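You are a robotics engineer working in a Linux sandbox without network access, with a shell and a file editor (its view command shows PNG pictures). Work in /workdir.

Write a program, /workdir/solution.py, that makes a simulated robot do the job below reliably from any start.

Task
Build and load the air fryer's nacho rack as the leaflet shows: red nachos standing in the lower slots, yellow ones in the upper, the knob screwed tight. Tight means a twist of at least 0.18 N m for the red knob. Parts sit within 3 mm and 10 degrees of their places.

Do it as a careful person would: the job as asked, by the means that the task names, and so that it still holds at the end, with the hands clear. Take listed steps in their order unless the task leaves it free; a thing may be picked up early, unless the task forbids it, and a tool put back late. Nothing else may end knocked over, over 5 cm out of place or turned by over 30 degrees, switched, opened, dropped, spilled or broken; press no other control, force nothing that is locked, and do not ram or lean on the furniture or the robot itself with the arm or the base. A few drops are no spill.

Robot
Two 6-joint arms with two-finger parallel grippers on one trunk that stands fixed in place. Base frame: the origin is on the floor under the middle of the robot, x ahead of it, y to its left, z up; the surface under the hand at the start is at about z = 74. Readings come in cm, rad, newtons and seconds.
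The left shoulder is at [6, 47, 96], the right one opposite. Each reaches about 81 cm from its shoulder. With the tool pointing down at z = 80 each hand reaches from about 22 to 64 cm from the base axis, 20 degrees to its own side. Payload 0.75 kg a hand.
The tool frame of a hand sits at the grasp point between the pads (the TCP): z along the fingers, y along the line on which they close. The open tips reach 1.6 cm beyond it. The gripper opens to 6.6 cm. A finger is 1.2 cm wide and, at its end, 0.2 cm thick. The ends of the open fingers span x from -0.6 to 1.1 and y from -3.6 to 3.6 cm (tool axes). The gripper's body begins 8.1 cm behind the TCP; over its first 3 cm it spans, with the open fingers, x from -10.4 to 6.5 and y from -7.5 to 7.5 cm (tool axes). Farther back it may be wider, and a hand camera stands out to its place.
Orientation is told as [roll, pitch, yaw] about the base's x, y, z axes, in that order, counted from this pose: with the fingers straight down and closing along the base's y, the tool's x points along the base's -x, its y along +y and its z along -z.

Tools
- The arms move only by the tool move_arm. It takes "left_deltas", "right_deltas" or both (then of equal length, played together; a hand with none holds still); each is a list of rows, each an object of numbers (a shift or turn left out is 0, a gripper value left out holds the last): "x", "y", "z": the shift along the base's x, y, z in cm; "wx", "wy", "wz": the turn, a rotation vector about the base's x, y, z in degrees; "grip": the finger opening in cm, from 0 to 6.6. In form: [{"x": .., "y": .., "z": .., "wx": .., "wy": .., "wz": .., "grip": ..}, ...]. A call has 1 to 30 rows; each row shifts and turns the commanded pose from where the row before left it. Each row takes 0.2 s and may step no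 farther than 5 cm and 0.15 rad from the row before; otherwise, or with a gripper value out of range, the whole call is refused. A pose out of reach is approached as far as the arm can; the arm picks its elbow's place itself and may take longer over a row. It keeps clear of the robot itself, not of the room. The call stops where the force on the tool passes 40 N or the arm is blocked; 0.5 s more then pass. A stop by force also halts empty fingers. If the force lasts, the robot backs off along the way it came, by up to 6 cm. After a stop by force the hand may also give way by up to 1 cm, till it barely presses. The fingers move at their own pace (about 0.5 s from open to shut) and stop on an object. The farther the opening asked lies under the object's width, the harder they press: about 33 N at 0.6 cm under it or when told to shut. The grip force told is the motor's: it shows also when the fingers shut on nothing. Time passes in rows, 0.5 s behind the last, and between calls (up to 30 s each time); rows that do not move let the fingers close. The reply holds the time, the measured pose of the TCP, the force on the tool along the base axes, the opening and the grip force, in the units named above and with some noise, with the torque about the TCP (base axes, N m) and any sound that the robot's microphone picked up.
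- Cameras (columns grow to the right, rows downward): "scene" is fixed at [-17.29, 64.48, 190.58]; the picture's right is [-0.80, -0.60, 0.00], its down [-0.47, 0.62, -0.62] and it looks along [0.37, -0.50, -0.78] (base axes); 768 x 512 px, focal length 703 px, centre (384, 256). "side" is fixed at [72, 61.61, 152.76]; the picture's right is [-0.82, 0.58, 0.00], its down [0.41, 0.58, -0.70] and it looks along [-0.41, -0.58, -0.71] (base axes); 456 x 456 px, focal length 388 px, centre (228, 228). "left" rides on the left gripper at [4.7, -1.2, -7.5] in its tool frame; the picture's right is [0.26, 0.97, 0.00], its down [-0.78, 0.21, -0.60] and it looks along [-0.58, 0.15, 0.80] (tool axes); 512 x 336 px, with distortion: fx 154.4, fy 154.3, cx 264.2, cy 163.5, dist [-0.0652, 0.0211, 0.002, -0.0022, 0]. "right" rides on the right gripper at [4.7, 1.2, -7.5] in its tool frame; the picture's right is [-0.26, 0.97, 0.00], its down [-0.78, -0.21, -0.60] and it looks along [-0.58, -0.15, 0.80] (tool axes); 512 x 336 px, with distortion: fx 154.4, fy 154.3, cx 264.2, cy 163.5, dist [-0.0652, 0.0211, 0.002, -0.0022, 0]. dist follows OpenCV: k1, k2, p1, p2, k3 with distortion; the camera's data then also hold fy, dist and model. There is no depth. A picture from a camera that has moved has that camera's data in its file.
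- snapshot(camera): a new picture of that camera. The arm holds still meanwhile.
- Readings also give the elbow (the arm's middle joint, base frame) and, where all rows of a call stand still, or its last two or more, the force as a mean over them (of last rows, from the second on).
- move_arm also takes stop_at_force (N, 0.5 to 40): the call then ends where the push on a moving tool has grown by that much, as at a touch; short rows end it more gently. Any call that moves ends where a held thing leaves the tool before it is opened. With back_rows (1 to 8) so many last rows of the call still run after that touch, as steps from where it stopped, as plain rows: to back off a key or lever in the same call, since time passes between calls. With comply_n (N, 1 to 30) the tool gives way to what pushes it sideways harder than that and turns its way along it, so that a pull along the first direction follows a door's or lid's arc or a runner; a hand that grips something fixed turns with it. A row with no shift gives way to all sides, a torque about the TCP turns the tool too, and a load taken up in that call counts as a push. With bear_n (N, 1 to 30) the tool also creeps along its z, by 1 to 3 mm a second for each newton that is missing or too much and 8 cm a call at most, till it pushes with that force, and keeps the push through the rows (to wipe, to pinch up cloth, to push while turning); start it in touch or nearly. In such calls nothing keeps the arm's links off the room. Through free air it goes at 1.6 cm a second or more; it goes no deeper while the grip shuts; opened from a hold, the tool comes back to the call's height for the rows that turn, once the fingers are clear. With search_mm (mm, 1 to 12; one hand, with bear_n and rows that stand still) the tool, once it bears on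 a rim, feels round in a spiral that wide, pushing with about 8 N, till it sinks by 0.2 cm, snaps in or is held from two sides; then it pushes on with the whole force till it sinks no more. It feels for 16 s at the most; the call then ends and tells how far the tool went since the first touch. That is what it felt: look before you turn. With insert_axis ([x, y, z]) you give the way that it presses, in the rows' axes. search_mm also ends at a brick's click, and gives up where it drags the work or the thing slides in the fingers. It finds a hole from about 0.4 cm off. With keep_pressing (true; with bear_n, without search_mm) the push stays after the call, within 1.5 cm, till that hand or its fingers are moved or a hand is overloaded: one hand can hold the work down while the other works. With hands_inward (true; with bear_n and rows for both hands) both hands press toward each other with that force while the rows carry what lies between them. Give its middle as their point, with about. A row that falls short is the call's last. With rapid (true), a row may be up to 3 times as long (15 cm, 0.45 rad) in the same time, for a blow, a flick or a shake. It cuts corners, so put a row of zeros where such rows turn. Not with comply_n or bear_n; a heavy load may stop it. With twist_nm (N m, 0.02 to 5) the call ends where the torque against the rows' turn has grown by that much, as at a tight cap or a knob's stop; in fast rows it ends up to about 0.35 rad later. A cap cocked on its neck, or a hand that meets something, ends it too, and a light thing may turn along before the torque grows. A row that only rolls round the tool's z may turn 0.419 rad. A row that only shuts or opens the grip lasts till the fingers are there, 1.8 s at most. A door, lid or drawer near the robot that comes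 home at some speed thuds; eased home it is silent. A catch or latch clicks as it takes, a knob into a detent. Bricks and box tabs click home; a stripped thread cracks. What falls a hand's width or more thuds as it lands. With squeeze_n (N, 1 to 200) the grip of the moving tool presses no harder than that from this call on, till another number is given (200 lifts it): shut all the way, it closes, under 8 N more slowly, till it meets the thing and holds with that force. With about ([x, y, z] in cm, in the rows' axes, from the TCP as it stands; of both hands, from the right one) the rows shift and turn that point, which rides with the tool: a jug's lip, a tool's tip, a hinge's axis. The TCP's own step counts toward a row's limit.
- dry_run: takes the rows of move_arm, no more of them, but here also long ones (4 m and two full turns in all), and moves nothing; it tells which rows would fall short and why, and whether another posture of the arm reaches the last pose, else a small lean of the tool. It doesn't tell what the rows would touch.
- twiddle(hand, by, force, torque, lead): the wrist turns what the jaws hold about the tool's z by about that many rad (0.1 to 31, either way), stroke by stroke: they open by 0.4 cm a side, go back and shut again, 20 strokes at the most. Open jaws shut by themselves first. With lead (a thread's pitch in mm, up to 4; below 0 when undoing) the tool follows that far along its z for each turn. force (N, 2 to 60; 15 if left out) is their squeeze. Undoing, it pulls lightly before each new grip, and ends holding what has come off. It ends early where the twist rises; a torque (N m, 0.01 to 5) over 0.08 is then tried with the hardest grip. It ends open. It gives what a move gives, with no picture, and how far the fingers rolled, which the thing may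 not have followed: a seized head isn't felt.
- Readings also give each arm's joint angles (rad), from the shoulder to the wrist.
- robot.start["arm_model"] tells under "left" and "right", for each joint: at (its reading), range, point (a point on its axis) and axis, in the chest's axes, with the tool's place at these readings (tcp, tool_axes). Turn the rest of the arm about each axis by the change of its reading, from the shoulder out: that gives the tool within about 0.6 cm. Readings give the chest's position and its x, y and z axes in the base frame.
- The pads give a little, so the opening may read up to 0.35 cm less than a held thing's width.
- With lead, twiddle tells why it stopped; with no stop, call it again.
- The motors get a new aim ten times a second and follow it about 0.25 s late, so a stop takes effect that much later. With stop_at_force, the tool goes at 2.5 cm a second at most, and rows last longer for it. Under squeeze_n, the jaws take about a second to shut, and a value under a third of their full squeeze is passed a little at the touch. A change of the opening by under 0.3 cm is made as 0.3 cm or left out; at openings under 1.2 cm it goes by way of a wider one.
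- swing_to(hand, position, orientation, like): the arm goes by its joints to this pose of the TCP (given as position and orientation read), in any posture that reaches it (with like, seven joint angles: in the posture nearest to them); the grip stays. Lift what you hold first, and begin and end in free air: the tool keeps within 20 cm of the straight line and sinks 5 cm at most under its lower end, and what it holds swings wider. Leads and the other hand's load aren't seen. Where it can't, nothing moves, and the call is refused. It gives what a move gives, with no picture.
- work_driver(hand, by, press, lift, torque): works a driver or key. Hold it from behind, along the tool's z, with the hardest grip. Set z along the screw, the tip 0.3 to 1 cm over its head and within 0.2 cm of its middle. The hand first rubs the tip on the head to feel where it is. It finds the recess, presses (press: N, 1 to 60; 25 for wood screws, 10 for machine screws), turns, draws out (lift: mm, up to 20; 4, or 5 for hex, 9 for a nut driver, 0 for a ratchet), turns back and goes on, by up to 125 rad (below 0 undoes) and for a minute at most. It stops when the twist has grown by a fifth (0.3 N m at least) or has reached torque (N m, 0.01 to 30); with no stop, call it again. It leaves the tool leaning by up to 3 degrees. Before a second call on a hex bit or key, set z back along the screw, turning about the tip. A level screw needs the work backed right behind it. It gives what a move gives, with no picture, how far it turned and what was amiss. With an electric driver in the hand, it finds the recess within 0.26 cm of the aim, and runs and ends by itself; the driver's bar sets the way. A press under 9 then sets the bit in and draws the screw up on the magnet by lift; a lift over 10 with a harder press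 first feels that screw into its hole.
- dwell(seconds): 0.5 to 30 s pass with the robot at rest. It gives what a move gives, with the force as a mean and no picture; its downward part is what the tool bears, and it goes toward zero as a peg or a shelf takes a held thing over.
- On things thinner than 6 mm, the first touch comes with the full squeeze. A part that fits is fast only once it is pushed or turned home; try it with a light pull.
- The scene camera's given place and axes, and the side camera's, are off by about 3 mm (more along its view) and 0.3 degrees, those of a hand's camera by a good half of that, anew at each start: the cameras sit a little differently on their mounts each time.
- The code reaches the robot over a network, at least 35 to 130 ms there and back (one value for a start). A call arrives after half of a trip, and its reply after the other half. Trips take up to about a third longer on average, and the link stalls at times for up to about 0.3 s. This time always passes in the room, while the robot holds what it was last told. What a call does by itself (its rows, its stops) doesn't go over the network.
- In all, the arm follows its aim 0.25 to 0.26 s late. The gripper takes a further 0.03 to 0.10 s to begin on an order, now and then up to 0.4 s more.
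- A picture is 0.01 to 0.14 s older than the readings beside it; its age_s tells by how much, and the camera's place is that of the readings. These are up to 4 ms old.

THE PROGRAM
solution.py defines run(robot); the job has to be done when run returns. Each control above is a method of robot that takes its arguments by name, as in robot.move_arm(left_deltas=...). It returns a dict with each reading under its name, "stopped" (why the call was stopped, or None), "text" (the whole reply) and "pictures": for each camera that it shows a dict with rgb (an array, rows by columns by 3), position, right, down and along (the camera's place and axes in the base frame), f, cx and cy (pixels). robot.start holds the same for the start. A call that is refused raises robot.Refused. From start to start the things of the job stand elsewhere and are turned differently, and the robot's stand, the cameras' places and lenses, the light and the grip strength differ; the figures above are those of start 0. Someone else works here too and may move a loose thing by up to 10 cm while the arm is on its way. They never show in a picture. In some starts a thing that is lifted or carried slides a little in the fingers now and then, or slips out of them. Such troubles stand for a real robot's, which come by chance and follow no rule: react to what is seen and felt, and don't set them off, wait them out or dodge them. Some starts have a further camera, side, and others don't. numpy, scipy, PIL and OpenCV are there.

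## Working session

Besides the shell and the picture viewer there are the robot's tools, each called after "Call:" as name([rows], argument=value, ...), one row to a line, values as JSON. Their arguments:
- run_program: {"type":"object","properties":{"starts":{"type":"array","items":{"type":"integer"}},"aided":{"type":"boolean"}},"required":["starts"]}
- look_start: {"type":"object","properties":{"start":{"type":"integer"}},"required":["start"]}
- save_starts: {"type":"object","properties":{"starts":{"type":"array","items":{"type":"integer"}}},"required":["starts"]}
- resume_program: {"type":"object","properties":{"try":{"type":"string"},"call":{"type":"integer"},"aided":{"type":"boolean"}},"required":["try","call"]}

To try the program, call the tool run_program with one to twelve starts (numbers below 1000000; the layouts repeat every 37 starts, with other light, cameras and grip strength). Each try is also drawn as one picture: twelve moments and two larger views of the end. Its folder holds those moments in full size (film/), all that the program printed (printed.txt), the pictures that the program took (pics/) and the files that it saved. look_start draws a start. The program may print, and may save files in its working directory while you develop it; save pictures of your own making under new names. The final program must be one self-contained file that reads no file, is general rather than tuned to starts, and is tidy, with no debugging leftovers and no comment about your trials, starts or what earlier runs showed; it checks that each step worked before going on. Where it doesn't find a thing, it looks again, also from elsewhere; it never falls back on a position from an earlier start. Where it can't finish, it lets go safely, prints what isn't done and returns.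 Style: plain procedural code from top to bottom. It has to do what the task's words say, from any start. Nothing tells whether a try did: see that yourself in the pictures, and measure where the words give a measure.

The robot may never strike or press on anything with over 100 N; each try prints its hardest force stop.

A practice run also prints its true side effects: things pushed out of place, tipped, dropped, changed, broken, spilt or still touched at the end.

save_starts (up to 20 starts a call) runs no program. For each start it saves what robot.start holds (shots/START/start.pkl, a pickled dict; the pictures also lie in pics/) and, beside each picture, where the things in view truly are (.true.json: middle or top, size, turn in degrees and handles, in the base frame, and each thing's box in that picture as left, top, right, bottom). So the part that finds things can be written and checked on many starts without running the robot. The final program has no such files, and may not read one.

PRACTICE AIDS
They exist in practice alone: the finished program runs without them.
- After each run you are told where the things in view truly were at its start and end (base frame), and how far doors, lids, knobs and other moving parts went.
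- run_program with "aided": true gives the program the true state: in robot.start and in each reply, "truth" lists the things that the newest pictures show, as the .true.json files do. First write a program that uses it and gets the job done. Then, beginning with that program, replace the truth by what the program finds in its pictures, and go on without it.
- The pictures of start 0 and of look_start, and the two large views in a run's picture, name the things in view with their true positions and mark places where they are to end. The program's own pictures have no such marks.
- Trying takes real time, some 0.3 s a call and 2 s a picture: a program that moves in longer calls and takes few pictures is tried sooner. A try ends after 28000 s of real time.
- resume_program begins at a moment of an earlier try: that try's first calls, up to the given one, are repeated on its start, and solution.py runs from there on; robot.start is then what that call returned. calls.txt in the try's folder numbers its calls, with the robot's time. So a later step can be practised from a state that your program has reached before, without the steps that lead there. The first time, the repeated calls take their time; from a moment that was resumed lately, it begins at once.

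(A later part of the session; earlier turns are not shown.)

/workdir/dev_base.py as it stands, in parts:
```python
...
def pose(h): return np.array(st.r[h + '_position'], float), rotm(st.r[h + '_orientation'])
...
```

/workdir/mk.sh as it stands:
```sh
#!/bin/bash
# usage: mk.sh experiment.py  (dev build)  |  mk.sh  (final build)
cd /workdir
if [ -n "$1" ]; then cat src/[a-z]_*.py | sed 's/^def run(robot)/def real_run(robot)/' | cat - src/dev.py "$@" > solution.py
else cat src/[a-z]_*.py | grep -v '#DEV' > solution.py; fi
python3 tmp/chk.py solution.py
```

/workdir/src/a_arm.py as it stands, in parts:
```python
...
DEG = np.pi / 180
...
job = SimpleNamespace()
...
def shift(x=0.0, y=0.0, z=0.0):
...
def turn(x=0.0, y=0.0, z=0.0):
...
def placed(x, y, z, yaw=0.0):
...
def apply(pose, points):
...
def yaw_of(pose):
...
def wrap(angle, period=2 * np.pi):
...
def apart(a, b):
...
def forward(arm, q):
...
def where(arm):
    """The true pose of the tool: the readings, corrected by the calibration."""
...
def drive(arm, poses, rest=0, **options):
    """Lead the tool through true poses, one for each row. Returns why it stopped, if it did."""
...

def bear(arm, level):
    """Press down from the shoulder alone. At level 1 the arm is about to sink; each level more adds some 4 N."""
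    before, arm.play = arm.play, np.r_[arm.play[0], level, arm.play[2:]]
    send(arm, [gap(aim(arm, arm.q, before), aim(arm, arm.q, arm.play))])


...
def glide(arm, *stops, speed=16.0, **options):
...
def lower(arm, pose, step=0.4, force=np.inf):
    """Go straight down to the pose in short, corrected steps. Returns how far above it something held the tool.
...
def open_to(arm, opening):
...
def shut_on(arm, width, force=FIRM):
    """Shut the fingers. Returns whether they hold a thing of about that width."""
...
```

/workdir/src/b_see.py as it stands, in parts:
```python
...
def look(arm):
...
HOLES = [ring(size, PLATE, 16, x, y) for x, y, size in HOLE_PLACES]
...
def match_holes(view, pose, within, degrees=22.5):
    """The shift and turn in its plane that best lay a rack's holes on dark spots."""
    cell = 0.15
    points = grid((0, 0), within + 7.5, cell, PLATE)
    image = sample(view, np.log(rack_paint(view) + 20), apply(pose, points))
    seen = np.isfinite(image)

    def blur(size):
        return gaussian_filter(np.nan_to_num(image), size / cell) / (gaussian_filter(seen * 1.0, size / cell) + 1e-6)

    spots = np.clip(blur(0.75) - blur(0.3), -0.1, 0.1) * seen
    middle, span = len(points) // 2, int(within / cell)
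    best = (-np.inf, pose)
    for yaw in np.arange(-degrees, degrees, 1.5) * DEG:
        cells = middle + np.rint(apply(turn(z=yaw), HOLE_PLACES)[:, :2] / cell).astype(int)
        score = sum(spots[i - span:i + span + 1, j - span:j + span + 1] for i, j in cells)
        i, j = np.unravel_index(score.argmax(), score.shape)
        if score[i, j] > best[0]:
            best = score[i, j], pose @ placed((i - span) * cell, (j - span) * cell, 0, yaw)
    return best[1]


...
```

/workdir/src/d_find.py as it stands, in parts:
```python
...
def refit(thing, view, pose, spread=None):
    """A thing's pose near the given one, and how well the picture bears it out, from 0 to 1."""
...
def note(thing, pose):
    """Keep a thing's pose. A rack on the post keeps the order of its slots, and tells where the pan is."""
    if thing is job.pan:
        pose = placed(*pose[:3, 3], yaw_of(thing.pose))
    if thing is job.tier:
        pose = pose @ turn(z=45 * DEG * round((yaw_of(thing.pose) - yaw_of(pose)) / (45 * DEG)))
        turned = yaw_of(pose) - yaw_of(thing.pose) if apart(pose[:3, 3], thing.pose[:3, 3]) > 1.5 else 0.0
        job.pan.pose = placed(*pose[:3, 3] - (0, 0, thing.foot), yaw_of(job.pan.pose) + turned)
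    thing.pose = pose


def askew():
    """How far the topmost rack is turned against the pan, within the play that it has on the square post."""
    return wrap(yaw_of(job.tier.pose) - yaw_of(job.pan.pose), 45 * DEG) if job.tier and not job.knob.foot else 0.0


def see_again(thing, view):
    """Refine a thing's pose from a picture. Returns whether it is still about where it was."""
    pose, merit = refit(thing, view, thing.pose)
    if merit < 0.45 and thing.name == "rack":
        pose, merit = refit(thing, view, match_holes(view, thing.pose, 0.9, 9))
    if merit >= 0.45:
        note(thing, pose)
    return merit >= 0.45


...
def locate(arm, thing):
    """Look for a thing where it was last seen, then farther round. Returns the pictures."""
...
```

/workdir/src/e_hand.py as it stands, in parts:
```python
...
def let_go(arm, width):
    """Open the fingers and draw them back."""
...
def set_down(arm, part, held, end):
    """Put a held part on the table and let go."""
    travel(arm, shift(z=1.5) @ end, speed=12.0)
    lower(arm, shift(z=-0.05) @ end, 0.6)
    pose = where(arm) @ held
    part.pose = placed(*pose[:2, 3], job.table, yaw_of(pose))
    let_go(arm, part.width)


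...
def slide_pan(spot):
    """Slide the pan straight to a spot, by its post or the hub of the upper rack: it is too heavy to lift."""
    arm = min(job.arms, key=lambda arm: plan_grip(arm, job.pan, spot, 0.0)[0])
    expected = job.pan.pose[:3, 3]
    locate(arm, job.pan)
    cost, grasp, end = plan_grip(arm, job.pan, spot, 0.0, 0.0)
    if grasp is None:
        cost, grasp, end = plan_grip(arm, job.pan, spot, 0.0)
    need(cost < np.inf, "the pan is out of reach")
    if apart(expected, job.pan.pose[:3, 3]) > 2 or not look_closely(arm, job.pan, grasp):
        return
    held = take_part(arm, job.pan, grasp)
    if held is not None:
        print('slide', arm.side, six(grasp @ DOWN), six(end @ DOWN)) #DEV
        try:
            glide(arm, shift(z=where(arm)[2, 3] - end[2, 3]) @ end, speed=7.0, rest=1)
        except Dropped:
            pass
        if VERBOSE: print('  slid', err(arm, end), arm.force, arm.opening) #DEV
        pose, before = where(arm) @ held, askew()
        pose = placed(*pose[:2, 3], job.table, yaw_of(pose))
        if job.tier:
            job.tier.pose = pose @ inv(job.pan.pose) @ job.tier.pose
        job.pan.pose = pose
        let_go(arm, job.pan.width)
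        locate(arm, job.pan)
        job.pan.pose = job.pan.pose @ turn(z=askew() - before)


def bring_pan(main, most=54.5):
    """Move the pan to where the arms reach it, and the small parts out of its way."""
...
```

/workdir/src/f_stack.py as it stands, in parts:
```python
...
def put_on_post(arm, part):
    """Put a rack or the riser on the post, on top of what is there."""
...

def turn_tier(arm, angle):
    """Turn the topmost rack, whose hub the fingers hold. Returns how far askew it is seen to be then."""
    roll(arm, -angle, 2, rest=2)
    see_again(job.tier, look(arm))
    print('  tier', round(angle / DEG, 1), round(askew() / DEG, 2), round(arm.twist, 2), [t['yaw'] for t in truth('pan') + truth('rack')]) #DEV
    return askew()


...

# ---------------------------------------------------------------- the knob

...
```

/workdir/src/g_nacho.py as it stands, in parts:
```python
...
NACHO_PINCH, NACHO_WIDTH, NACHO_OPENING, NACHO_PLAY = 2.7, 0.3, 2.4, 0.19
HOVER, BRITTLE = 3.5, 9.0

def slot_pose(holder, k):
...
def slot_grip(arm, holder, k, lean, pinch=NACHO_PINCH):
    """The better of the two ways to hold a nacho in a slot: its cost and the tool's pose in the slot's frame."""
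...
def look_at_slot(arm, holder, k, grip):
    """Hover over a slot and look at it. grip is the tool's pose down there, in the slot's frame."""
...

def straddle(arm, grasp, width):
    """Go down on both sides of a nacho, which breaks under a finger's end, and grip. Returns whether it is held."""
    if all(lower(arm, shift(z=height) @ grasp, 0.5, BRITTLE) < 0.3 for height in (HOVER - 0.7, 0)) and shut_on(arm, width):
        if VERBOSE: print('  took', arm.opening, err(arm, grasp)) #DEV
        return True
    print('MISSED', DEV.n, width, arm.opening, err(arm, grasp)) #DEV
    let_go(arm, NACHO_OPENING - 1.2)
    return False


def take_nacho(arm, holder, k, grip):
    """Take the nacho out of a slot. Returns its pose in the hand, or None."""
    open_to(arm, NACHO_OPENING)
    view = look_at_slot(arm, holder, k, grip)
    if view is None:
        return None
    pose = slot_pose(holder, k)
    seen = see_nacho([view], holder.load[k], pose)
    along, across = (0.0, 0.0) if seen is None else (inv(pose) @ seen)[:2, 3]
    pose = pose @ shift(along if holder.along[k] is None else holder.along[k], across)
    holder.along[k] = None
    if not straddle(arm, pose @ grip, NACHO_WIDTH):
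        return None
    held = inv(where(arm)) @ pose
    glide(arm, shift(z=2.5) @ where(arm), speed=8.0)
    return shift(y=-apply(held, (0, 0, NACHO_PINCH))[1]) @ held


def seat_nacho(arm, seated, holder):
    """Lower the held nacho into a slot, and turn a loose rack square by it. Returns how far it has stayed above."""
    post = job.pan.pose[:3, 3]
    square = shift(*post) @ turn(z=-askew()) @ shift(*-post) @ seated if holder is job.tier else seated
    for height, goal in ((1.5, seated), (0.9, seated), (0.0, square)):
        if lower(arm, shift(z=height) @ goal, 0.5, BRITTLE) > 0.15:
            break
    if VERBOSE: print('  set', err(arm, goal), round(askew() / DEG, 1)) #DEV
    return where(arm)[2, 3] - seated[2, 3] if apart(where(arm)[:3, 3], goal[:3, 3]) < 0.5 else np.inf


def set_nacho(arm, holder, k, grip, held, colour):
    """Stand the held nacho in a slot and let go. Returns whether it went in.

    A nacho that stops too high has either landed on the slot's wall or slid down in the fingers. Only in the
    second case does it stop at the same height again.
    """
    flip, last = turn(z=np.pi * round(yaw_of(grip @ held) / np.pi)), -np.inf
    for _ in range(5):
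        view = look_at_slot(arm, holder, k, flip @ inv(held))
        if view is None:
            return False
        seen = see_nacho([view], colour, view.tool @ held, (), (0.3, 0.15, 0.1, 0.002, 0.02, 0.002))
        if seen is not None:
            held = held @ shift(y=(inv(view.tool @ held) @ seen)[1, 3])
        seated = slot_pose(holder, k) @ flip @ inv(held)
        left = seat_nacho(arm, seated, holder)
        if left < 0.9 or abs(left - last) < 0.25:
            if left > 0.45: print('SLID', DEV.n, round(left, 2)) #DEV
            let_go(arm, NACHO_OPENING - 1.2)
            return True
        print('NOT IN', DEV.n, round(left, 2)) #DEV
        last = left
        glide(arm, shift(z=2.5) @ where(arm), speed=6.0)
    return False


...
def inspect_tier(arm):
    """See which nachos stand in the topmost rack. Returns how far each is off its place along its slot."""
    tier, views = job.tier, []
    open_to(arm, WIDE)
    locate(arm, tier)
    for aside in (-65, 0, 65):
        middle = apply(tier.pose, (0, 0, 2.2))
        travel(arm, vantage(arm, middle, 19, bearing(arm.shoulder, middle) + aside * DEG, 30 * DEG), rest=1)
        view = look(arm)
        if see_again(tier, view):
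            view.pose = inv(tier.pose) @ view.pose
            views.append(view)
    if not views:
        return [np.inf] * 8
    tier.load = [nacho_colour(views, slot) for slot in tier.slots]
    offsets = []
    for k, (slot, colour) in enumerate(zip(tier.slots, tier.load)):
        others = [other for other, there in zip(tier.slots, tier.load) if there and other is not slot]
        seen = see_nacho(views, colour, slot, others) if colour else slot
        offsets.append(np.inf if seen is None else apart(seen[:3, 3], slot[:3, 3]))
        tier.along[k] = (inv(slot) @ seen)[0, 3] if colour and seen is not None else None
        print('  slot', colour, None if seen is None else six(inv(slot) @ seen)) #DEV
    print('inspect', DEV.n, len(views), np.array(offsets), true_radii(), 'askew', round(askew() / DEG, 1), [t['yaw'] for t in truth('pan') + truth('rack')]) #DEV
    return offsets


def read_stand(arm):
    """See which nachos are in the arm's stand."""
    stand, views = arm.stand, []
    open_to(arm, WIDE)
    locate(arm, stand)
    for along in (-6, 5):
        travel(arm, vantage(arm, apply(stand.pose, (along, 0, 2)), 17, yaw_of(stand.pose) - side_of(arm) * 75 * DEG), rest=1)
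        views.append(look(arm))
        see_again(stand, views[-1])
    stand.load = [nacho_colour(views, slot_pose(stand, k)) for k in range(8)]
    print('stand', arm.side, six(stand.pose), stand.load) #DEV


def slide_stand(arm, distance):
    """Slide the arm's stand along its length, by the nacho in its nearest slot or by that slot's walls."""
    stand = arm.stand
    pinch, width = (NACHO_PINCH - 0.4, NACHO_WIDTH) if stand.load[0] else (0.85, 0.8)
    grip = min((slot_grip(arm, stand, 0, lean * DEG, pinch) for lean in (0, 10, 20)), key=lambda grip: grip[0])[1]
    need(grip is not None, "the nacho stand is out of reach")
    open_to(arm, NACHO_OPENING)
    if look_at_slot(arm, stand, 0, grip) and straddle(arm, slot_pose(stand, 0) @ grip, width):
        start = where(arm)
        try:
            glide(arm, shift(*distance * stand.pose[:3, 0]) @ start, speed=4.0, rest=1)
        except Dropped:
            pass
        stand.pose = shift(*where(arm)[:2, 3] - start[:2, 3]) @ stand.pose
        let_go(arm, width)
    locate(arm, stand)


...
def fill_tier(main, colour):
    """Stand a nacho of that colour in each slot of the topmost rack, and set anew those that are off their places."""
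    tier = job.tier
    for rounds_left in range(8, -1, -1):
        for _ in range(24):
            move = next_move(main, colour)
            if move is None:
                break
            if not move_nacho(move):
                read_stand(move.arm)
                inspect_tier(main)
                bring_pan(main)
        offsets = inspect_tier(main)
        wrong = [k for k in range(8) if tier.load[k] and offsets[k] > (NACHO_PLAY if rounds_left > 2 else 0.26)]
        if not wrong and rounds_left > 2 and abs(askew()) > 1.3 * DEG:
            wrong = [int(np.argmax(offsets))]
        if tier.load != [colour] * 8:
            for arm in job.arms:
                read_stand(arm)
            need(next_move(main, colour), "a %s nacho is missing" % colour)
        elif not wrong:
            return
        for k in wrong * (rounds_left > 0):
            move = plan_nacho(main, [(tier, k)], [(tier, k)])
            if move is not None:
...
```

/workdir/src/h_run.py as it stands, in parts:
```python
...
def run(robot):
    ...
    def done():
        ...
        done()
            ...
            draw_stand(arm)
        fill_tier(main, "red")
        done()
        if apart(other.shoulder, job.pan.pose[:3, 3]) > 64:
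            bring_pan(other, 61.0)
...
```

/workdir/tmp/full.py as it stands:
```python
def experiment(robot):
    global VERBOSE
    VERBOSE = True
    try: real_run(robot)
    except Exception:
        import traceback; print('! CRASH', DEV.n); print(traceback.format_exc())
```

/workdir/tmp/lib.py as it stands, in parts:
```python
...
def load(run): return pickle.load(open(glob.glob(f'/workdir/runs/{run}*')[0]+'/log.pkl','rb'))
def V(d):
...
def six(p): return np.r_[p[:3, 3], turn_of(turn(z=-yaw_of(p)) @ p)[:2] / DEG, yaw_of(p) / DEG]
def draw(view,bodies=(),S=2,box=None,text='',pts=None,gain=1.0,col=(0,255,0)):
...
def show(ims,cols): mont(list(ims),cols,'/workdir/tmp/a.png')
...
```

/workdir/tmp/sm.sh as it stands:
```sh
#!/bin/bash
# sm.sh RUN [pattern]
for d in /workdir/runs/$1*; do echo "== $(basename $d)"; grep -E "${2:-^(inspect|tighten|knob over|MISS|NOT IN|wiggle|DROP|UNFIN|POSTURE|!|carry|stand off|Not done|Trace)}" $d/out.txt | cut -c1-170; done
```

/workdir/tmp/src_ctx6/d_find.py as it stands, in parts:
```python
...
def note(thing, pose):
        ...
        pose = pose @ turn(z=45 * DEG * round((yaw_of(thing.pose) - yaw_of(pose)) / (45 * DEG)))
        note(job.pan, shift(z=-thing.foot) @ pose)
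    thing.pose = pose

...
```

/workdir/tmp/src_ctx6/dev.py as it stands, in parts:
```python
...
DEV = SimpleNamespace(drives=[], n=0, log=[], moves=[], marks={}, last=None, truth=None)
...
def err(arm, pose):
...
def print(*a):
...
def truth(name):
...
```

Call:
run_program(starts=[3,13,14,15], aided=true)

```text
start 3: the program ran to its end; ended at 270 s after 209 calls; force stops 0; side effects: none; picture: runs/037_start3/film.png
truly, at the start (base frame, cm): black drip pan middle [44.0, 0.7, 79.1], turned -90.0 degrees; round slotted rack middle [59.2, 21.0, 75.0], turned 100.0 degrees; round slotted rack middle [50.8, -19.1, 75.0], turned 85.0 degrees; black riser middle [30.7, -4.2, 75.8], turned -123.0 degrees; red chilli nacho middle [43.9, 36.4, 77.5], turned -91.0 degrees; red chilli nacho middle [50.1, 36.3, 77.5], turned -91.0 degrees; red chilli nacho middle [53.2, 36.2, 77.5], turned -91.0 degrees; red chilli nacho middle [62.5, 36.1, 77.5], turned -91.0 degrees; red chilli nacho middle [42.6, -34.0, 77.5], turned -92.0 degrees; red chilli nacho middle [51.9, -34.3, 77.5], turned -92.0 degrees; red chilli nacho middle [55.0, -34.4, 77.5], turned -92.0 degrees; red chilli nacho middle [61.1, -34.6, 77.5], turned -92.0 degrees; yellow corn nacho middle [47.0, 36.3, 77.5], turned -91.0 degrees; yellow corn nacho middle [56.3, 36.2, 77.5], turned -91.0 degrees; yellow corn nacho middle [59.4, 36.2, 77.5], turned -91.0 degrees; yellow corn nacho middle [65.6, 36.1, 77.5], turned -91.0 degrees
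truly, at the end (base frame, cm): black drip pan middle [37.5, -1.5, 79.1], turned -88.0 degrees; round slotted rack middle [50.4, 20.7, 75.0], turned 101.0 degrees; round slotted rack middle [37.5, -1.5, 76.1], turned 92.0 degrees; black riser middle [37.6, -1.5, 79.0], turned -121.0 degrees; red chilli nacho middle [43.9, 36.4, 77.5], turned -91.0 degrees; red chilli nacho middle [50.1, 36.3, 77.5], turned -91.0 degrees; red chilli nacho middle [62.5, 36.1, 77.5], turned -91.0 degrees; red chilli nacho middle [42.6, -34.0, 77.5], turned -92.0 degrees; red chilli nacho middle [51.9, -34.3, 77.5], turned -92.0 degrees; red chilli nacho middle [55.0, -34.4, 77.5], turned -92.0 degrees; red chilli nacho middle [61.1, -34.6, 77.5], turned -92.0 degrees; yellow corn nacho middle [47.0, 36.3, 77.5], turned -91.0 degrees; yellow corn nacho middle [56.3, 36.2, 77.5], turned -91.0 degrees; yellow corn nacho middle [59.4, 36.2, 77.5], turned -91.0 degrees; yellow corn nacho middle [65.6, 36.1, 77.5], turned -91.0 degrees; yellow corn nacho middle [39.5, -33.9, 77.5], turned -92.0 degrees
UNFINISHED enough 208

start 13: the program ran to its end; ended at 299 s after 254 calls; force stops 0; side effects: none; picture: runs/037_start13/film.png
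truly, at the start (base frame, cm): black drip pan middle [57.0, 7.0, 79.1], turned -90.0 degrees; round slotted rack middle [47.9, 27.4, 75.0], turned -82.0 degrees; round slotted rack middle [54.9, -14.7, 75.0], turned 85.0 degrees; black riser middle [63.8, 21.3, 75.8], turned -77.0 degrees; red chilli nacho middle [41.2, 46.2, 77.5], turned -86.0 degrees; red chilli nacho middle [47.4, 46.6, 77.5], turned -86.0 degrees; red chilli nacho middle [50.5, 46.8, 77.5], turned -86.0 degrees; red chilli nacho middle [59.8, 47.4, 77.5], turned -86.0 degrees; red chilli nacho middle [45.1, -29.6, 77.5], turned -98.0 degrees; red chilli nacho middle [54.3, -30.9, 77.5], turned -98.0 degrees; red chilli nacho middle [57.3, -31.4, 77.5], turned -98.0 degrees; red chilli nacho middle [63.5, -32.2, 77.5], turned -98.0 degrees; yellow corn nacho middle [44.3, 46.4, 77.5], turned -86.0 degrees; yellow corn nacho middle [53.6, 47.0, 77.5], turned -86.0 degrees; yellow corn nacho middle [56.7, 47.2, 77.5], turned -86.0 degrees; yellow corn nacho middle [62.9, 47.6, 77.5], turned -86.0 degrees
truly, at the end (base frame, cm): black drip pan middle [42.2, 6.6, 79.1], turned -87.0 degrees; round slotted rack middle [42.1, 6.6, 76.1], turned -88.0 degrees; round slotted rack middle [54.9, -14.7, 75.0], turned 85.0 degrees; black riser middle [42.1, 6.6, 79.0], turned -107.0 degrees; red chilli nacho middle [41.2, 46.2, 77.5], turned -86.0 degrees; red chilli nacho middle [47.4, 46.6, 77.5], turned -86.0 degrees; red chilli nacho middle [50.5, 46.8, 77.5], turned -86.0 degrees; red chilli nacho middle [59.8, 47.4, 77.5], turned -86.0 degrees; red chilli nacho middle [45.1, -29.6, 77.5], turned -98.0 degrees; red chilli nacho middle [54.3, -30.9, 77.5], turned -98.0 degrees; red chilli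 nacho middle [57.3, -31.4, 77.5], turned -98.0 degrees; red chilli nacho middle [63.5, -32.2, 77.5], turned -98.0 degrees; yellow corn nacho middle [44.3, 46.4, 77.5], turned -86.0 degrees; yellow corn nacho middle [53.6, 47.0, 77.5], turned -86.0 degrees; yellow corn nacho middle [56.7, 47.2, 77.5], turned -86.0 degrees; yellow corn nacho middle [62.9, 47.6, 77.5], turned -86.0 degrees
UNFINISHED enough 253

start 14: the program ran to its end; ended at 344 s after 285 calls; force stops 0; side effects: none; picture: runs/037_start14/film.png
truly, at the start (base frame, cm): black drip pan middle [57.0, -3.0, 79.1], turned -90.0 degrees; round slotted rack middle [48.2, 18.3, 75.0], turned -70.0 degrees; round slotted rack middle [48.2, -23.1, 75.0], turned -80.0 degrees; black riser middle [40.3, -6.3, 75.8], turned 48.0 degrees; red chilli nacho middle [43.5, 37.8, 77.5], turned -96.0 degrees; red chilli nacho middle [49.7, 37.2, 77.5], turned -96.0 degrees; red chilli nacho middle [52.8, 36.9, 77.5], turned -96.0 degrees; red chilli nacho middle [62.0, 36.0, 77.5], turned -96.0 degrees; red chilli nacho middle [47.8, -41.2, 77.5], turned -86.0 degrees; red chilli nacho middle [57.1, -40.6, 77.5], turned -86.0 degrees; red chilli nacho middle [60.2, -40.4, 77.5], turned -86.0 degrees; red chilli nacho middle [66.4, -40.0, 77.5], turned -86.0 degrees; yellow corn nacho middle [46.6, 37.5, 77.5], turned -96.0 degrees; yellow corn nacho middle [55.9, 36.6, 77.5], turned -96.0 degrees; yellow corn nacho middle [58.9, 36.3, 77.5], turned -96.0 degrees; yellow corn nacho middle [65.1, 35.6, 77.5], turned -96.0 degrees
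truly, at the end (base frame, cm): black drip pan middle [40.6, 5.2, 79.1], turned -147.0 degrees; round slotted rack middle [40.6, 5.2, 76.1], turned -56.0 degrees; round slotted rack middle [48.2, -23.1, 75.0], turned -80.0 degrees; black riser middle [40.7, 5.2, 79.0], turned 59.0 degrees; red chilli nacho middle [49.7, 37.2, 77.5], turned -96.0 degrees; red chilli nacho middle [52.8, 36.9, 77.5], turned -96.0 degrees; red chilli nacho middle [62.0, 36.0, 77.5], turned -96.0 degrees; red chilli nacho middle [47.8, -41.2, 77.5], turned -86.0 degrees; red chilli nacho middle [57.1, -40.6, 77.5], turned -86.0 degrees; red chilli nacho middle [60.2, -40.4, 77.5], turned -86.0 degrees; red chilli nacho middle [66.4, -40.0, 77.5], turned -86.0 degrees; yellow corn nacho middle [55.9, 36.6, 77.5], turned -96.0 degrees; yellow corn nacho middle [58.9, 36.3, 77.5], turned -96.0 degrees; yellow corn nacho middle [65.1, 35.6, 77.5], turned -96.0 degrees; yellow corn nacho middle [44.7, -41.5, 77.5], turned -86.0 degrees; yellow corn nacho middle [50.9, -41.0, 77.5], turned -86.0 degrees
STOPPED 84 stopped in row 11 (right hand): the held thing left the tool; the commanded pose is now the measured one 1.1927791154378156
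DROPPED 84 1.09 [45.7  -0.26 82.79]
UNFINISHED enough 284

start 15: the program ran to its end; ended at 285 s after 225 calls; force stops 0; side effects: none; picture: runs/037_start15/film.png
truly, at the start (base frame, cm): black drip pan middle [49.4, -7.6, 79.1], turned -88.0 degrees; round slotted rack middle [51.2, 12.9, 75.0], turned -81.0 degrees; round slotted rack middle [46.5, -27.9, 75.0], turned -84.0 degrees; black riser middle [29.7, 10.3, 75.8], turned 94.0 degrees; red chilli nacho middle [30.9, 31.9, 77.5], turned -100.0 degrees; red chilli nacho middle [37.0, 30.8, 77.5], turned -100.0 degrees; red chilli nacho middle [40.1, 30.3, 77.5], turned -100.0 degrees; red chilli nacho middle [49.2, 28.7, 77.5], turned -100.0 degrees; red chilli nacho middle [38.4, -44.3, 77.5], turned -97.0 degrees; red chilli nacho middle [47.6, -45.5, 77.5], turned -97.0 degrees; red chilli nacho middle [50.7, -45.8, 77.5], turned -97.0 degrees; red chilli nacho middle [56.9, -46.6, 77.5], turned -97.0 degrees; yellow corn nacho middle [33.9, 31.4, 77.5], turned -100.0 degrees; yellow corn nacho middle [43.1, 29.8, 77.5], turned -100.0 degrees; yellow corn nacho middle [46.2, 29.2, 77.5], turned -100.0 degrees; yellow corn nacho middle [52.3, 28.2, 77.5], turned -100.0 degrees
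truly, at the end (base frame, cm): black drip pan middle [35.8, -2.6, 79.1], turned -93.0 degrees; round slotted rack middle [51.2, 12.9, 75.0], turned -81.0 degrees; round slotted rack middle [35.8, -2.6, 76.1], turned -99.0 degrees; black riser middle [35.8, -2.5, 79.0], turned 94.0 degrees; red chilli nacho middle [30.9, 31.9, 77.5], turned -100.0 degrees; red chilli nacho middle [37.0, 30.8, 77.5], turned -100.0 degrees; red chilli nacho middle [40.1, 30.3, 77.5], turned -100.0 degrees; red chilli nacho middle [49.2, 28.7, 77.5], turned -100.0 degrees; red chilli nacho middle [38.4, -44.3, 77.5], turned -97.0 degrees; red chilli nacho middle [47.6, -45.5, 77.5], turned -97.0 degrees; red chilli nacho middle [50.7, -45.8, 77.5], turned -97.0 degrees; red chilli nacho middle [56.9, -46.6, 77.5], turned -97.0 degrees; yellow corn nacho middle [33.9, 31.4, 77.5], turned -100.0 degrees; yellow corn nacho middle [43.1, 29.8, 77.5], turned -100.0 degrees; yellow corn nacho middle [46.2, 29.2, 77.5], turned -100.0 degrees; yellow corn nacho middle [52.3, 28.2, 77.5], turned -100.0 degrees
UNFINISHED enough 224
```

```bash
cd /workdir/tmp; ./sm.sh 037 '^(  tier|centred|wiggle|DROP|feel|put|carry|slide)'
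```

```text
== 037_start13
carry knob left 0.2 [ 41.78   5.47  77.2    0.     0.   -53.67] [ 36.17  34.42  77.2    0.     0.   -23.67]
slide left [ 47.27   8.3   82.82   0.    -4.   -50.  ] [ 40.93   5.27  83.     0.    -4.   -50.  ]
feel -89 0.77
put rack left 0.6 [ 47.68  26.84  76.65   0.     0.   -42.44] [ 41.96   5.7   77.45   0.     0.   -48.86]
  tier 7.0 3.73 -0.01 [-87.0, -85.0, 85.0]
  tier 7.0 6.89 -0.1 [-87.0, -81.0, 85.0]
  tier 7.0 8.98 -0.03 [-87.0, -79.0, 85.0]
  tier -7.0 3.5 0.0 [-87.0, -85.0, 85.0]
  tier -7.0 -1.03 0.06 [-87.0, -89.0, 85.0]
  tier -7.0 -4.31 0.0 [-87.0, -93.0, 85.0]
  tier 6.6 -1.6 -0.06 [-87.0, -87.0, 85.0]
  tier 1.6 -0.59 -0.05 [-87.0, -87.0, 85.0]
  tier 0.6 -0.62 -0.0 [-87.0, -87.0, 85.0]
  tier 0.6 -0.43 -0.04 [-87.0, -86.0, 85.0]
centred [ 8.98 -4.31] -2.49 [-87.0, -88.0, 85.0]
  tier 7.0 0.28 0.01 [-87.0, -86.0, 85.0]
  tier 7.0 2.87 -0.02 [-87.0, -83.0, 85.0]
  tier 7.0 4.31 0.05 [-87.0, -82.0, 85.0]
  tier -7.0 -2.38 0.03 [-87.0, -88.0, 85.0]
  tier -7.0 -5.93 -0.03 [-87.0, -92.0, 85.0]
  tier -7.0 -8.72 -0.0 [-87.0, -95.0, 85.0]
  tier 6.5 -1.69 -0.05 [-87.0, -90.0, 85.0]
  tier 1.7 -0.38 -0.03 [-87.0, -88.0, 85.0]
centred [ 4.31 -8.72] 0.27 [-87.0, -88.0, 85.0]
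put riser left 16.2 [ 63.26  20.58  77.42  -0.   -16.   -20.  ] [ 41.43   6.3   80.51  -0.   -16.   -50.  ]
== 037_start14
carry riser right 0.1 [40.6  -5.88 77.5   0.    0.   50.  ] [ 36.93 -15.03  77.5    0.     0.    50.  ]
slide right [ 56.82  -3.09  82.84   0.   -34.    50.  ] [ 39.37   1.35  82.83   0.   -34.    50.  ]
DROPPED 84 1.09 [45.7  -0.26 82.79]
slide right [ 50.17  -0.77  82.87   0.   -24.    50.02] [ 39.47   1.46  82.91   0.   -24.    50.02]
feel -91 1.09
feel -46 0.82
put rack left 3.5 [ 48.27  18.82  76.67  -0.    -2.   -69.49] [ 40.48   1.66  77.43   0.    -2.   -45.7 ]
slide left [ 39.75   1.91  82.93   0.    -2.   -55.7 ] [ 41.71   5.8   83.     0.    -2.   -55.7 ]
  tier 7.0 6.08 -0.02 [-147.0, -56.0, -80.0]
  tier 7.0 10.29 -0.02 [-147.0, -52.0, -80.0]
  tier 7.0 12.47 -0.03 [-147.0, -50.0, -80.0]
  tier -7.0 12.47 0.04 [-147.0, -55.0, -80.0]
  tier -7.0 4.22 0.04 [-147.0, -58.0, -80.0]
  tier -7.0 2.22 0.01 [-147.0, -60.0, -80.0]
  tier 5.1 -2.69 0.01 [-147.0, -57.0, -80.0]
  tier 2.7 -2.06 -0.01 [-147.0, -57.0, -80.0]
  tier 2.1 -1.04 -0.03 [-147.0, -56.0, -80.0]
  tier 1.0 -0.48 0.01 [-147.0, -55.0, -80.0]
centred [12.47  2.22] -1.8 [-147.0, -57.0, -80.0]
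  tier 7.0 1.45 0.01 [-147.0, -53.0, -80.0]
  tier 7.0 4.3 -0.01 [-147.0, -50.0, -80.0]
  tier 7.0 5.14 -0.0 [-147.0, -50.0, -80.0]
  tier -7.0 1.62 0.01 [-147.0, -53.0, -80.0]
  tier -7.0 -2.39 -0.02 [-147.0, -57.0, -80.0]
  tier -7.0 -6.77 0.03 [-147.0, -62.0, -80.0]
  tier 6.0 -3.44 -0.03 [-147.0, -59.0, -80.0]
  tier 3.4 -1.89 0.03 [-147.0, -57.0, -80.0]
  tier 1.9 -1.47 0.04 [-147.0, -57.0, -80.0]
  tier 1.5 -1.1 -0.01 [-147.0, -57.0, -80.0]
centred [ 5.14 -6.77] -0.65 [-147.0, -56.0, -80.0]
put riser right 18.3 [ 36.94 -15.1   77.4    0.   -18.    50.  ] [ 40.68   5.32  80.43   0.   -18.    60.  ]
== 037_start15
slide right [49.12 -7.65 82.98  0.   -8.   50.  ] [35.53 -1.42 82.99  0.   -8.   50.  ]
feel 89 0.77
put rack right 1.3 [ 46.42 -27.88  76.62   0.     0.    25.73] [36.13 -1.98 77.72  0.    0.   18.84]
  tier 7.0 4.83 -0.01 [-92.0, -81.0, -86.0]
  tier 7.0 6.38 0.01 [-92.0, -81.0, -85.0]
  tier 7.0 6.32 -0.07 [-92.0, -81.0, -85.0]
  tier -7.0 1.51 0.02 [-92.0, -81.0, -90.0]
  tier -7.0 -4.12 0.04 [-92.0, -81.0, -95.0]
  tier -7.0 -9.0 0.06 [-92.0, -81.0, -100.0]
  tier 7.7 -0.82 -0.0 [-92.0, -81.0, -93.0]
  tier 0.8 -0.54 -0.08 [-92.0, -81.0, -93.0]
  tier 0.5 -0.32 -0.12 [-92.0, -81.0, -93.0]
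centred [ 6.32 -9.  ] 1.26 [-93.0, -81.0, -91.0]
  tier 7.0 3.56 -0.02 [-93.0, -81.0, -89.0]
  tier 7.0 4.24 -0.02 [-93.0, -81.0, -88.0]
  tier 7.0 5.33 -0.06 [-93.0, -81.0, -87.0]
  tier -7.0 1.28 -0.01 [-93.0, -81.0, -91.0]
  tier -7.0 -1.75 0.05 [-93.0, -81.0, -94.0]
  tier -7.0 -3.97 0.06 [-93.0, -81.0, -96.0]
  tier 4.6 -2.02 -0.04 [-93.0, -81.0, -94.0]
  tier 2.0 -1.24 -0.05 [-93.0, -81.0, -93.0]
  tier 1.2 -0.96 0.01 [-93.0, -81.0, -93.0]
  tier 1.0 -0.84 0.02 [-93.0, -81.0, -93.0]
centred [ 5.33 -3.97] -7.48 [-93.0, -81.0, -99.0]
put riser left 4.1 [ 29.71  10.2   77.47  -0.    -4.   -60.  ] [ 35.78  -2.64  80.57  -0.    -4.   -60.  ]
== 037_start3
carry riser right 0.1 [30.18 -4.   77.5   0.    0.   60.  ] [ 31.67 -19.96  77.5    0.     0.    50.  ]
slide left [ 43.53   0.61  82.95  -0.   -12.   -50.  ] [ 36.34  -1.8   82.98  -0.   -12.   -50.  ]
feel 91 0.78
put rack right 0.6 [ 50.32 -18.89  76.66   0.     0.    44.72] [36.76 -1.46 77.59  0.    0.   50.58]
  tier 7.0 0.06 -0.08 [-88.0, 101.0, 96.0]
  tier 7.0 0.06 -0.07 [-88.0, 101.0, 100.0]
  tier 7.0 9.53 -0.09 [-88.0, 101.0, 100.0]
  tier -7.0 4.15 0.08 [-88.0, 101.0, 95.0]
  tier -7.0 -2.27 0.11 [-88.0, 101.0, 88.0]
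  tier -7.0 -5.78 0.03 [-88.0, 101.0, 85.0]
  tier 7.7 -1.65 -0.05 [-88.0, 101.0, 91.0]
  tier 1.7 -0.86 -0.12 [-88.0, 101.0, 92.0]
  tier 0.9 -0.56 -0.11 [-88.0, 101.0, 92.0]
  tier 0.6 -0.19 -0.08 [-88.0, 101.0, 92.0]
centred [ 9.53 -5.78] -0.57 [-88.0, 101.0, 92.0]
put riser right 0.3 [ 31.83 -19.86  77.48   0.     0.    50.  ] [36.95 -1.42 80.57  0.    0.   60.  ]
```

```bash
cd /workdir/tmp; cat > u5.py <<'EOF'
from lib import *
VERBOSE=True
ims=[]
for run in ('037_start3','037_start14'):
  L=[d for d in load(run) if d['tag'].startswith('turn_tier')]
  for d in (L[:3] if run[-1]=='3' else L[2:5]):
    v=V(d); p0=job.tier.pose; print(d['n'],six(p0)); p,m=refit(job.tier,v,p0); q=match_holes(v,p0,.9,9); print('match',six(q)); refit(job.tier,v,q)
    ims.append(draw(v,[apply(q,h) for h in HOLES],S=1))
show(ims,3)
EOF
python3 u5.py
```

```text
153 [36.93 -1.4  74.97 -0.23  0.1   0.65]
match [36.93 -1.4  74.97 -0.23  0.1   0.65]
155 [36.93 -1.4  74.97 -0.23  0.1   0.65]
match [36.93 -1.4  74.97 -0.23  0.12  5.15]
157 [36.93 -1.4  74.97 -0.23  0.1   0.65]
match [36.93 -1.4  74.97 -0.23  0.12  5.15]
200 [41.14  5.29 75.06 -0.02  0.29 38.71]
match [41.04  5.41 75.06 -0.03  0.29 37.21]
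202 [41.08  5.29 75.05  0.04  0.1  40.88]
match [41.29  5.27 75.05  0.03  0.11 31.88]
204 [41.08  5.29 75.05  0.04  0.1  40.88]
match [40.87  5.3  75.05  0.03  0.11 31.88]
```

View /workdir/tmp/a.png

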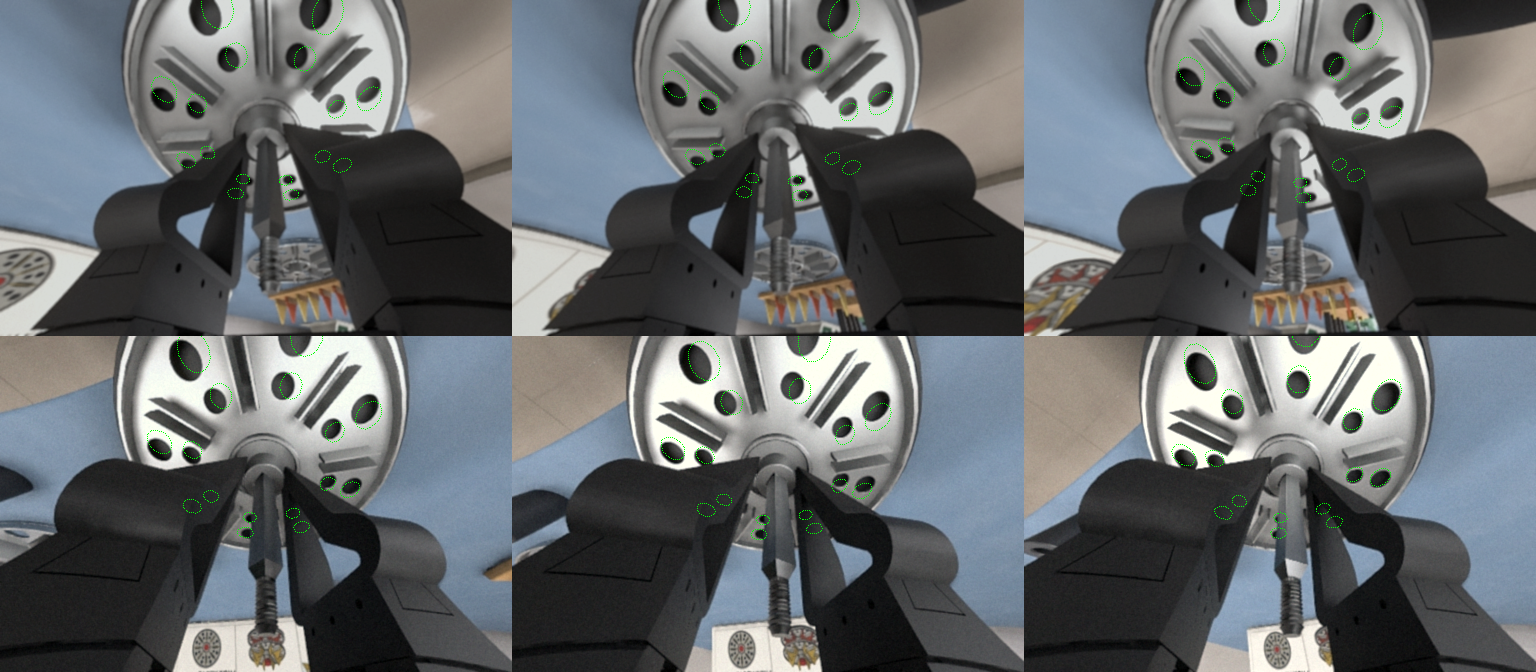

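```bash
cd /workdir
python3 - <<'EOF'
def sub(p,a,b,n=1):
    s=open(p).read(); assert s.count(a)>=1,(p,a); open(p,'w').write(s.replace(a,b) if n==0 else s.replace(a,b,n))
def cut(p,a,b,new=''):
    s=open(p).read(); i=s.index(a); j=s.index(b,i) if b else len(s); open(p,'w').write(s[:i]+new+s[j:])
A,B,D,E,F,G,H=['src/%s.py'%n for n in 'a_arm b_see d_find e_hand f_stack g_nacho h_run'.split()]
sub(D,'''        turned = yaw_of(pose) - yaw_of(thing.pose) if apart(pose[:3, 3], thing.pose[:3, 3]) > 1.5 else 0.0
        job.pan.pose = placed(*pose[:3, 3] - (0, 0, thing.foot), yaw_of(job.pan.pose) + turned)
''','''        note(job.pan, shift(z=-thing.foot) @ pose)
''')
cut(D,'def askew(','def see_again(')
sub(E,'pose, before = where(arm) @ held, askew()','pose = where(arm) @ held')
sub(E,'''        job.pan.pose = job.pan.pose @ turn(z=askew() - before)
''','')
cut(F,'def turn_tier(','# ---------------------------------------------------------------- the knob')
sub(B,'spots = np.clip(blur(0.75) - blur(0.3), -0.1, 0.1) * seen','spots = gaussian_filter(np.clip(blur(0.75) - blur(0.3), -0.1, 0.1) * seen, 0.2 / cell)')
sub(A,'''def bear(arm, level):''','''def swing(arm, distance):
    """Move the hand to the left from the waist alone. Returns how far it has gone."""
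    before = where(arm)[:3, 3]
    drive(arm, [forward(arm, arm.q + arm.offsets + np.eye(6)[0] * distance / apart(arm.shoulder, before))], rest=1)
    return apart(before, where(arm)[:3, 3])


def bear(arm, level):''')
cut(G,'def straddle(','def take_nacho(','''def straddle(arm, grasp):
    """Go down on both sides of a nacho, which breaks under a finger's end. Returns whether the fingers got there."""
    return all(lower(arm, shift(z=height) @ grasp, 0.5, BRITTLE) < 0.3 for height in (HOVER - 0.7, 0))


def grip_in_slot(arm, grasp, width):
    """Grip a nacho or a slot's walls from the hover. Returns whether they are held."""
    if straddle(arm, grasp) and shut_on(arm, width):
        if VERBOSE: print('  took', arm.opening, err(arm, grasp)) #DEV
        return True
    print('MISSED', DEV.n, width, arm.opening, err(arm, grasp)) #DEV
    let_go(arm, NACHO_OPENING - 1.2)
    return False


''')
sub(G,'if not straddle(arm, pose @ grip, NACHO_WIDTH):','if not grip_in_slot(arm, pose @ grip, NACHO_WIDTH):')
sub(G,'and straddle(arm, slot_pose(stand, 0) @ grip, width):','and grip_in_slot(arm, slot_pose(stand, 0) @ grip, width):')
cut(G,'def seat_nacho(','def set_nacho(','''def seat_nacho(arm, seated):
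    """Lower the held nacho into a slot. Returns how far above its seat the hand has stopped."""
    if lower(arm, shift(z=1.5) @ seated, 0.5, BRITTLE) < 0.15:
        lower(arm, seated, 0.5, BRITTLE)
    if VERBOSE: print('  set', err(arm, seated)) #DEV
    return where(arm)[2, 3] - seated[2, 3] if apart(where(arm)[:3, 3], seated[:3, 3]) < 0.5 else np.inf


''')
sub(G,'seat_nacho(arm, seated, holder)','seat_nacho(arm, seated)')
sub(G,"'askew', round(askew() / DEG, 1), ","")
sub(G,'''        if not wrong and rounds_left > 2 and abs(askew()) > 1.3 * DEG:
            wrong = [int(np.argmax(offsets))]
''','')
sub(G,'''def read_stand(''','''def push_to_middle(arm, way):
    """Push the rack, whose slot the fingers straddle, to the end of its play and half of that back.

    way is the sense in which it turns when the hand goes left. Returns the yaw of the middle, or None.
    """
    tier, held = job.tier, 0.0
    for _ in range(9):
        gone = swing(arm, 0.35)
        held = held + 0.35 - gone if gone < 0.15 else 0.0
        if VERBOSE: print('  swing', round(gone, 2), arm.force) #DEV
        if held > 0.25:
            break
    tier.pose = tier.pose @ turn(z=way * RACK_PLAY)
    if not see_again(tier, look(arm)):
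        return None
    middle = yaw_of(tier.pose) - way * RACK_PLAY
    for _ in range(14):
        left = way * wrap(yaw_of(tier.pose) - middle)
        print('  tier', round(left / DEG, 2), [t['yaw'] for t in truth('pan') + truth('rack')]) #DEV
        if left < 0.6 * DEG:
            break
        swing(arm, -max(3.5 * left, 0.07))
        if not see_again(tier, look(arm)):
            break
    swing(arm, 0.6)
    return middle


def centre_tier(arm):
    """Turn the topmost rack square with the pan: it has some play on the post."""
    tier = job.tier
    open_to(arm, NACHO_OPENING)
    for _ in range(4):
        (_, grip), k = min(((slot_grip(arm, tier, k, 0, 1.15), k) for k in range(8)), key=lambda slot: slot[0][0])
        if grip is None or not look_at_slot(arm, tier, k, grip):
            bring_pan(arm)
            continue
        slot = slot_pose(tier, k)
        way = np.sign(slot[:3, 0] @ (slot[:3, 3] - arm.shoulder))
        middle = push_to_middle(arm, way) if straddle(arm, slot @ grip) else None
        glide(arm, shift(z=4) @ where(arm), speed=8.0)
        locate(arm, tier)
        print('centred', way, middle and round(wrap(yaw_of(tier.pose) - middle) / DEG, 2), [t['yaw'] for t in truth('pan') + truth('rack')]) #DEV
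        if middle is not None and abs(wrap(yaw_of(tier.pose) - middle)) < 1.1 * DEG:
            return
        tier.trouble[k] += middle is None


def read_stand(''')
sub(G,'HOVER, BRITTLE = 3.5, 9.0','HOVER, BRITTLE, RACK_PLAY = 3.5, 9.0, 7.66 * DEG')
sub(H,'''        bring_pan(main)
        centre_tier(main)
        done()
        put_on_post(nearer''','''        bring_pan(main)
        done()
        put_on_post(nearer''')
sub(H,'''        fill_tier(main, "red")
''','''        fill_tier(main, "red")
        centre_tier(main)
''')
EOF
./mk.sh tmp/full.py; cd tmp; python3 u5.py
```

```text
153 [36.93 -1.4  74.97 -0.23  0.1   0.65]
match [37.08 -1.4  74.97 -0.23  0.12  5.15]
155 [36.93 -1.4  74.97 -0.23  0.1   0.65]
match [37.08 -1.4  74.97 -0.22  0.13  8.15]
157 [36.93 -1.4  74.97 -0.23  0.1   0.65]
match [37.08 -1.4  74.97 -0.22  0.13  8.15]
200 [41.14  5.29 75.06 -0.02  0.29 38.71]
match [41.14  5.29 75.06 -0.02  0.29 40.21]
202 [41.08  5.29 75.05  0.04  0.1  40.88]
match [41.08  5.29 75.05  0.03  0.1  34.88]
204 [41.08  5.29 75.05  0.04  0.1  40.88]
match [40.96  5.19 75.05  0.03  0.11 31.88]
```

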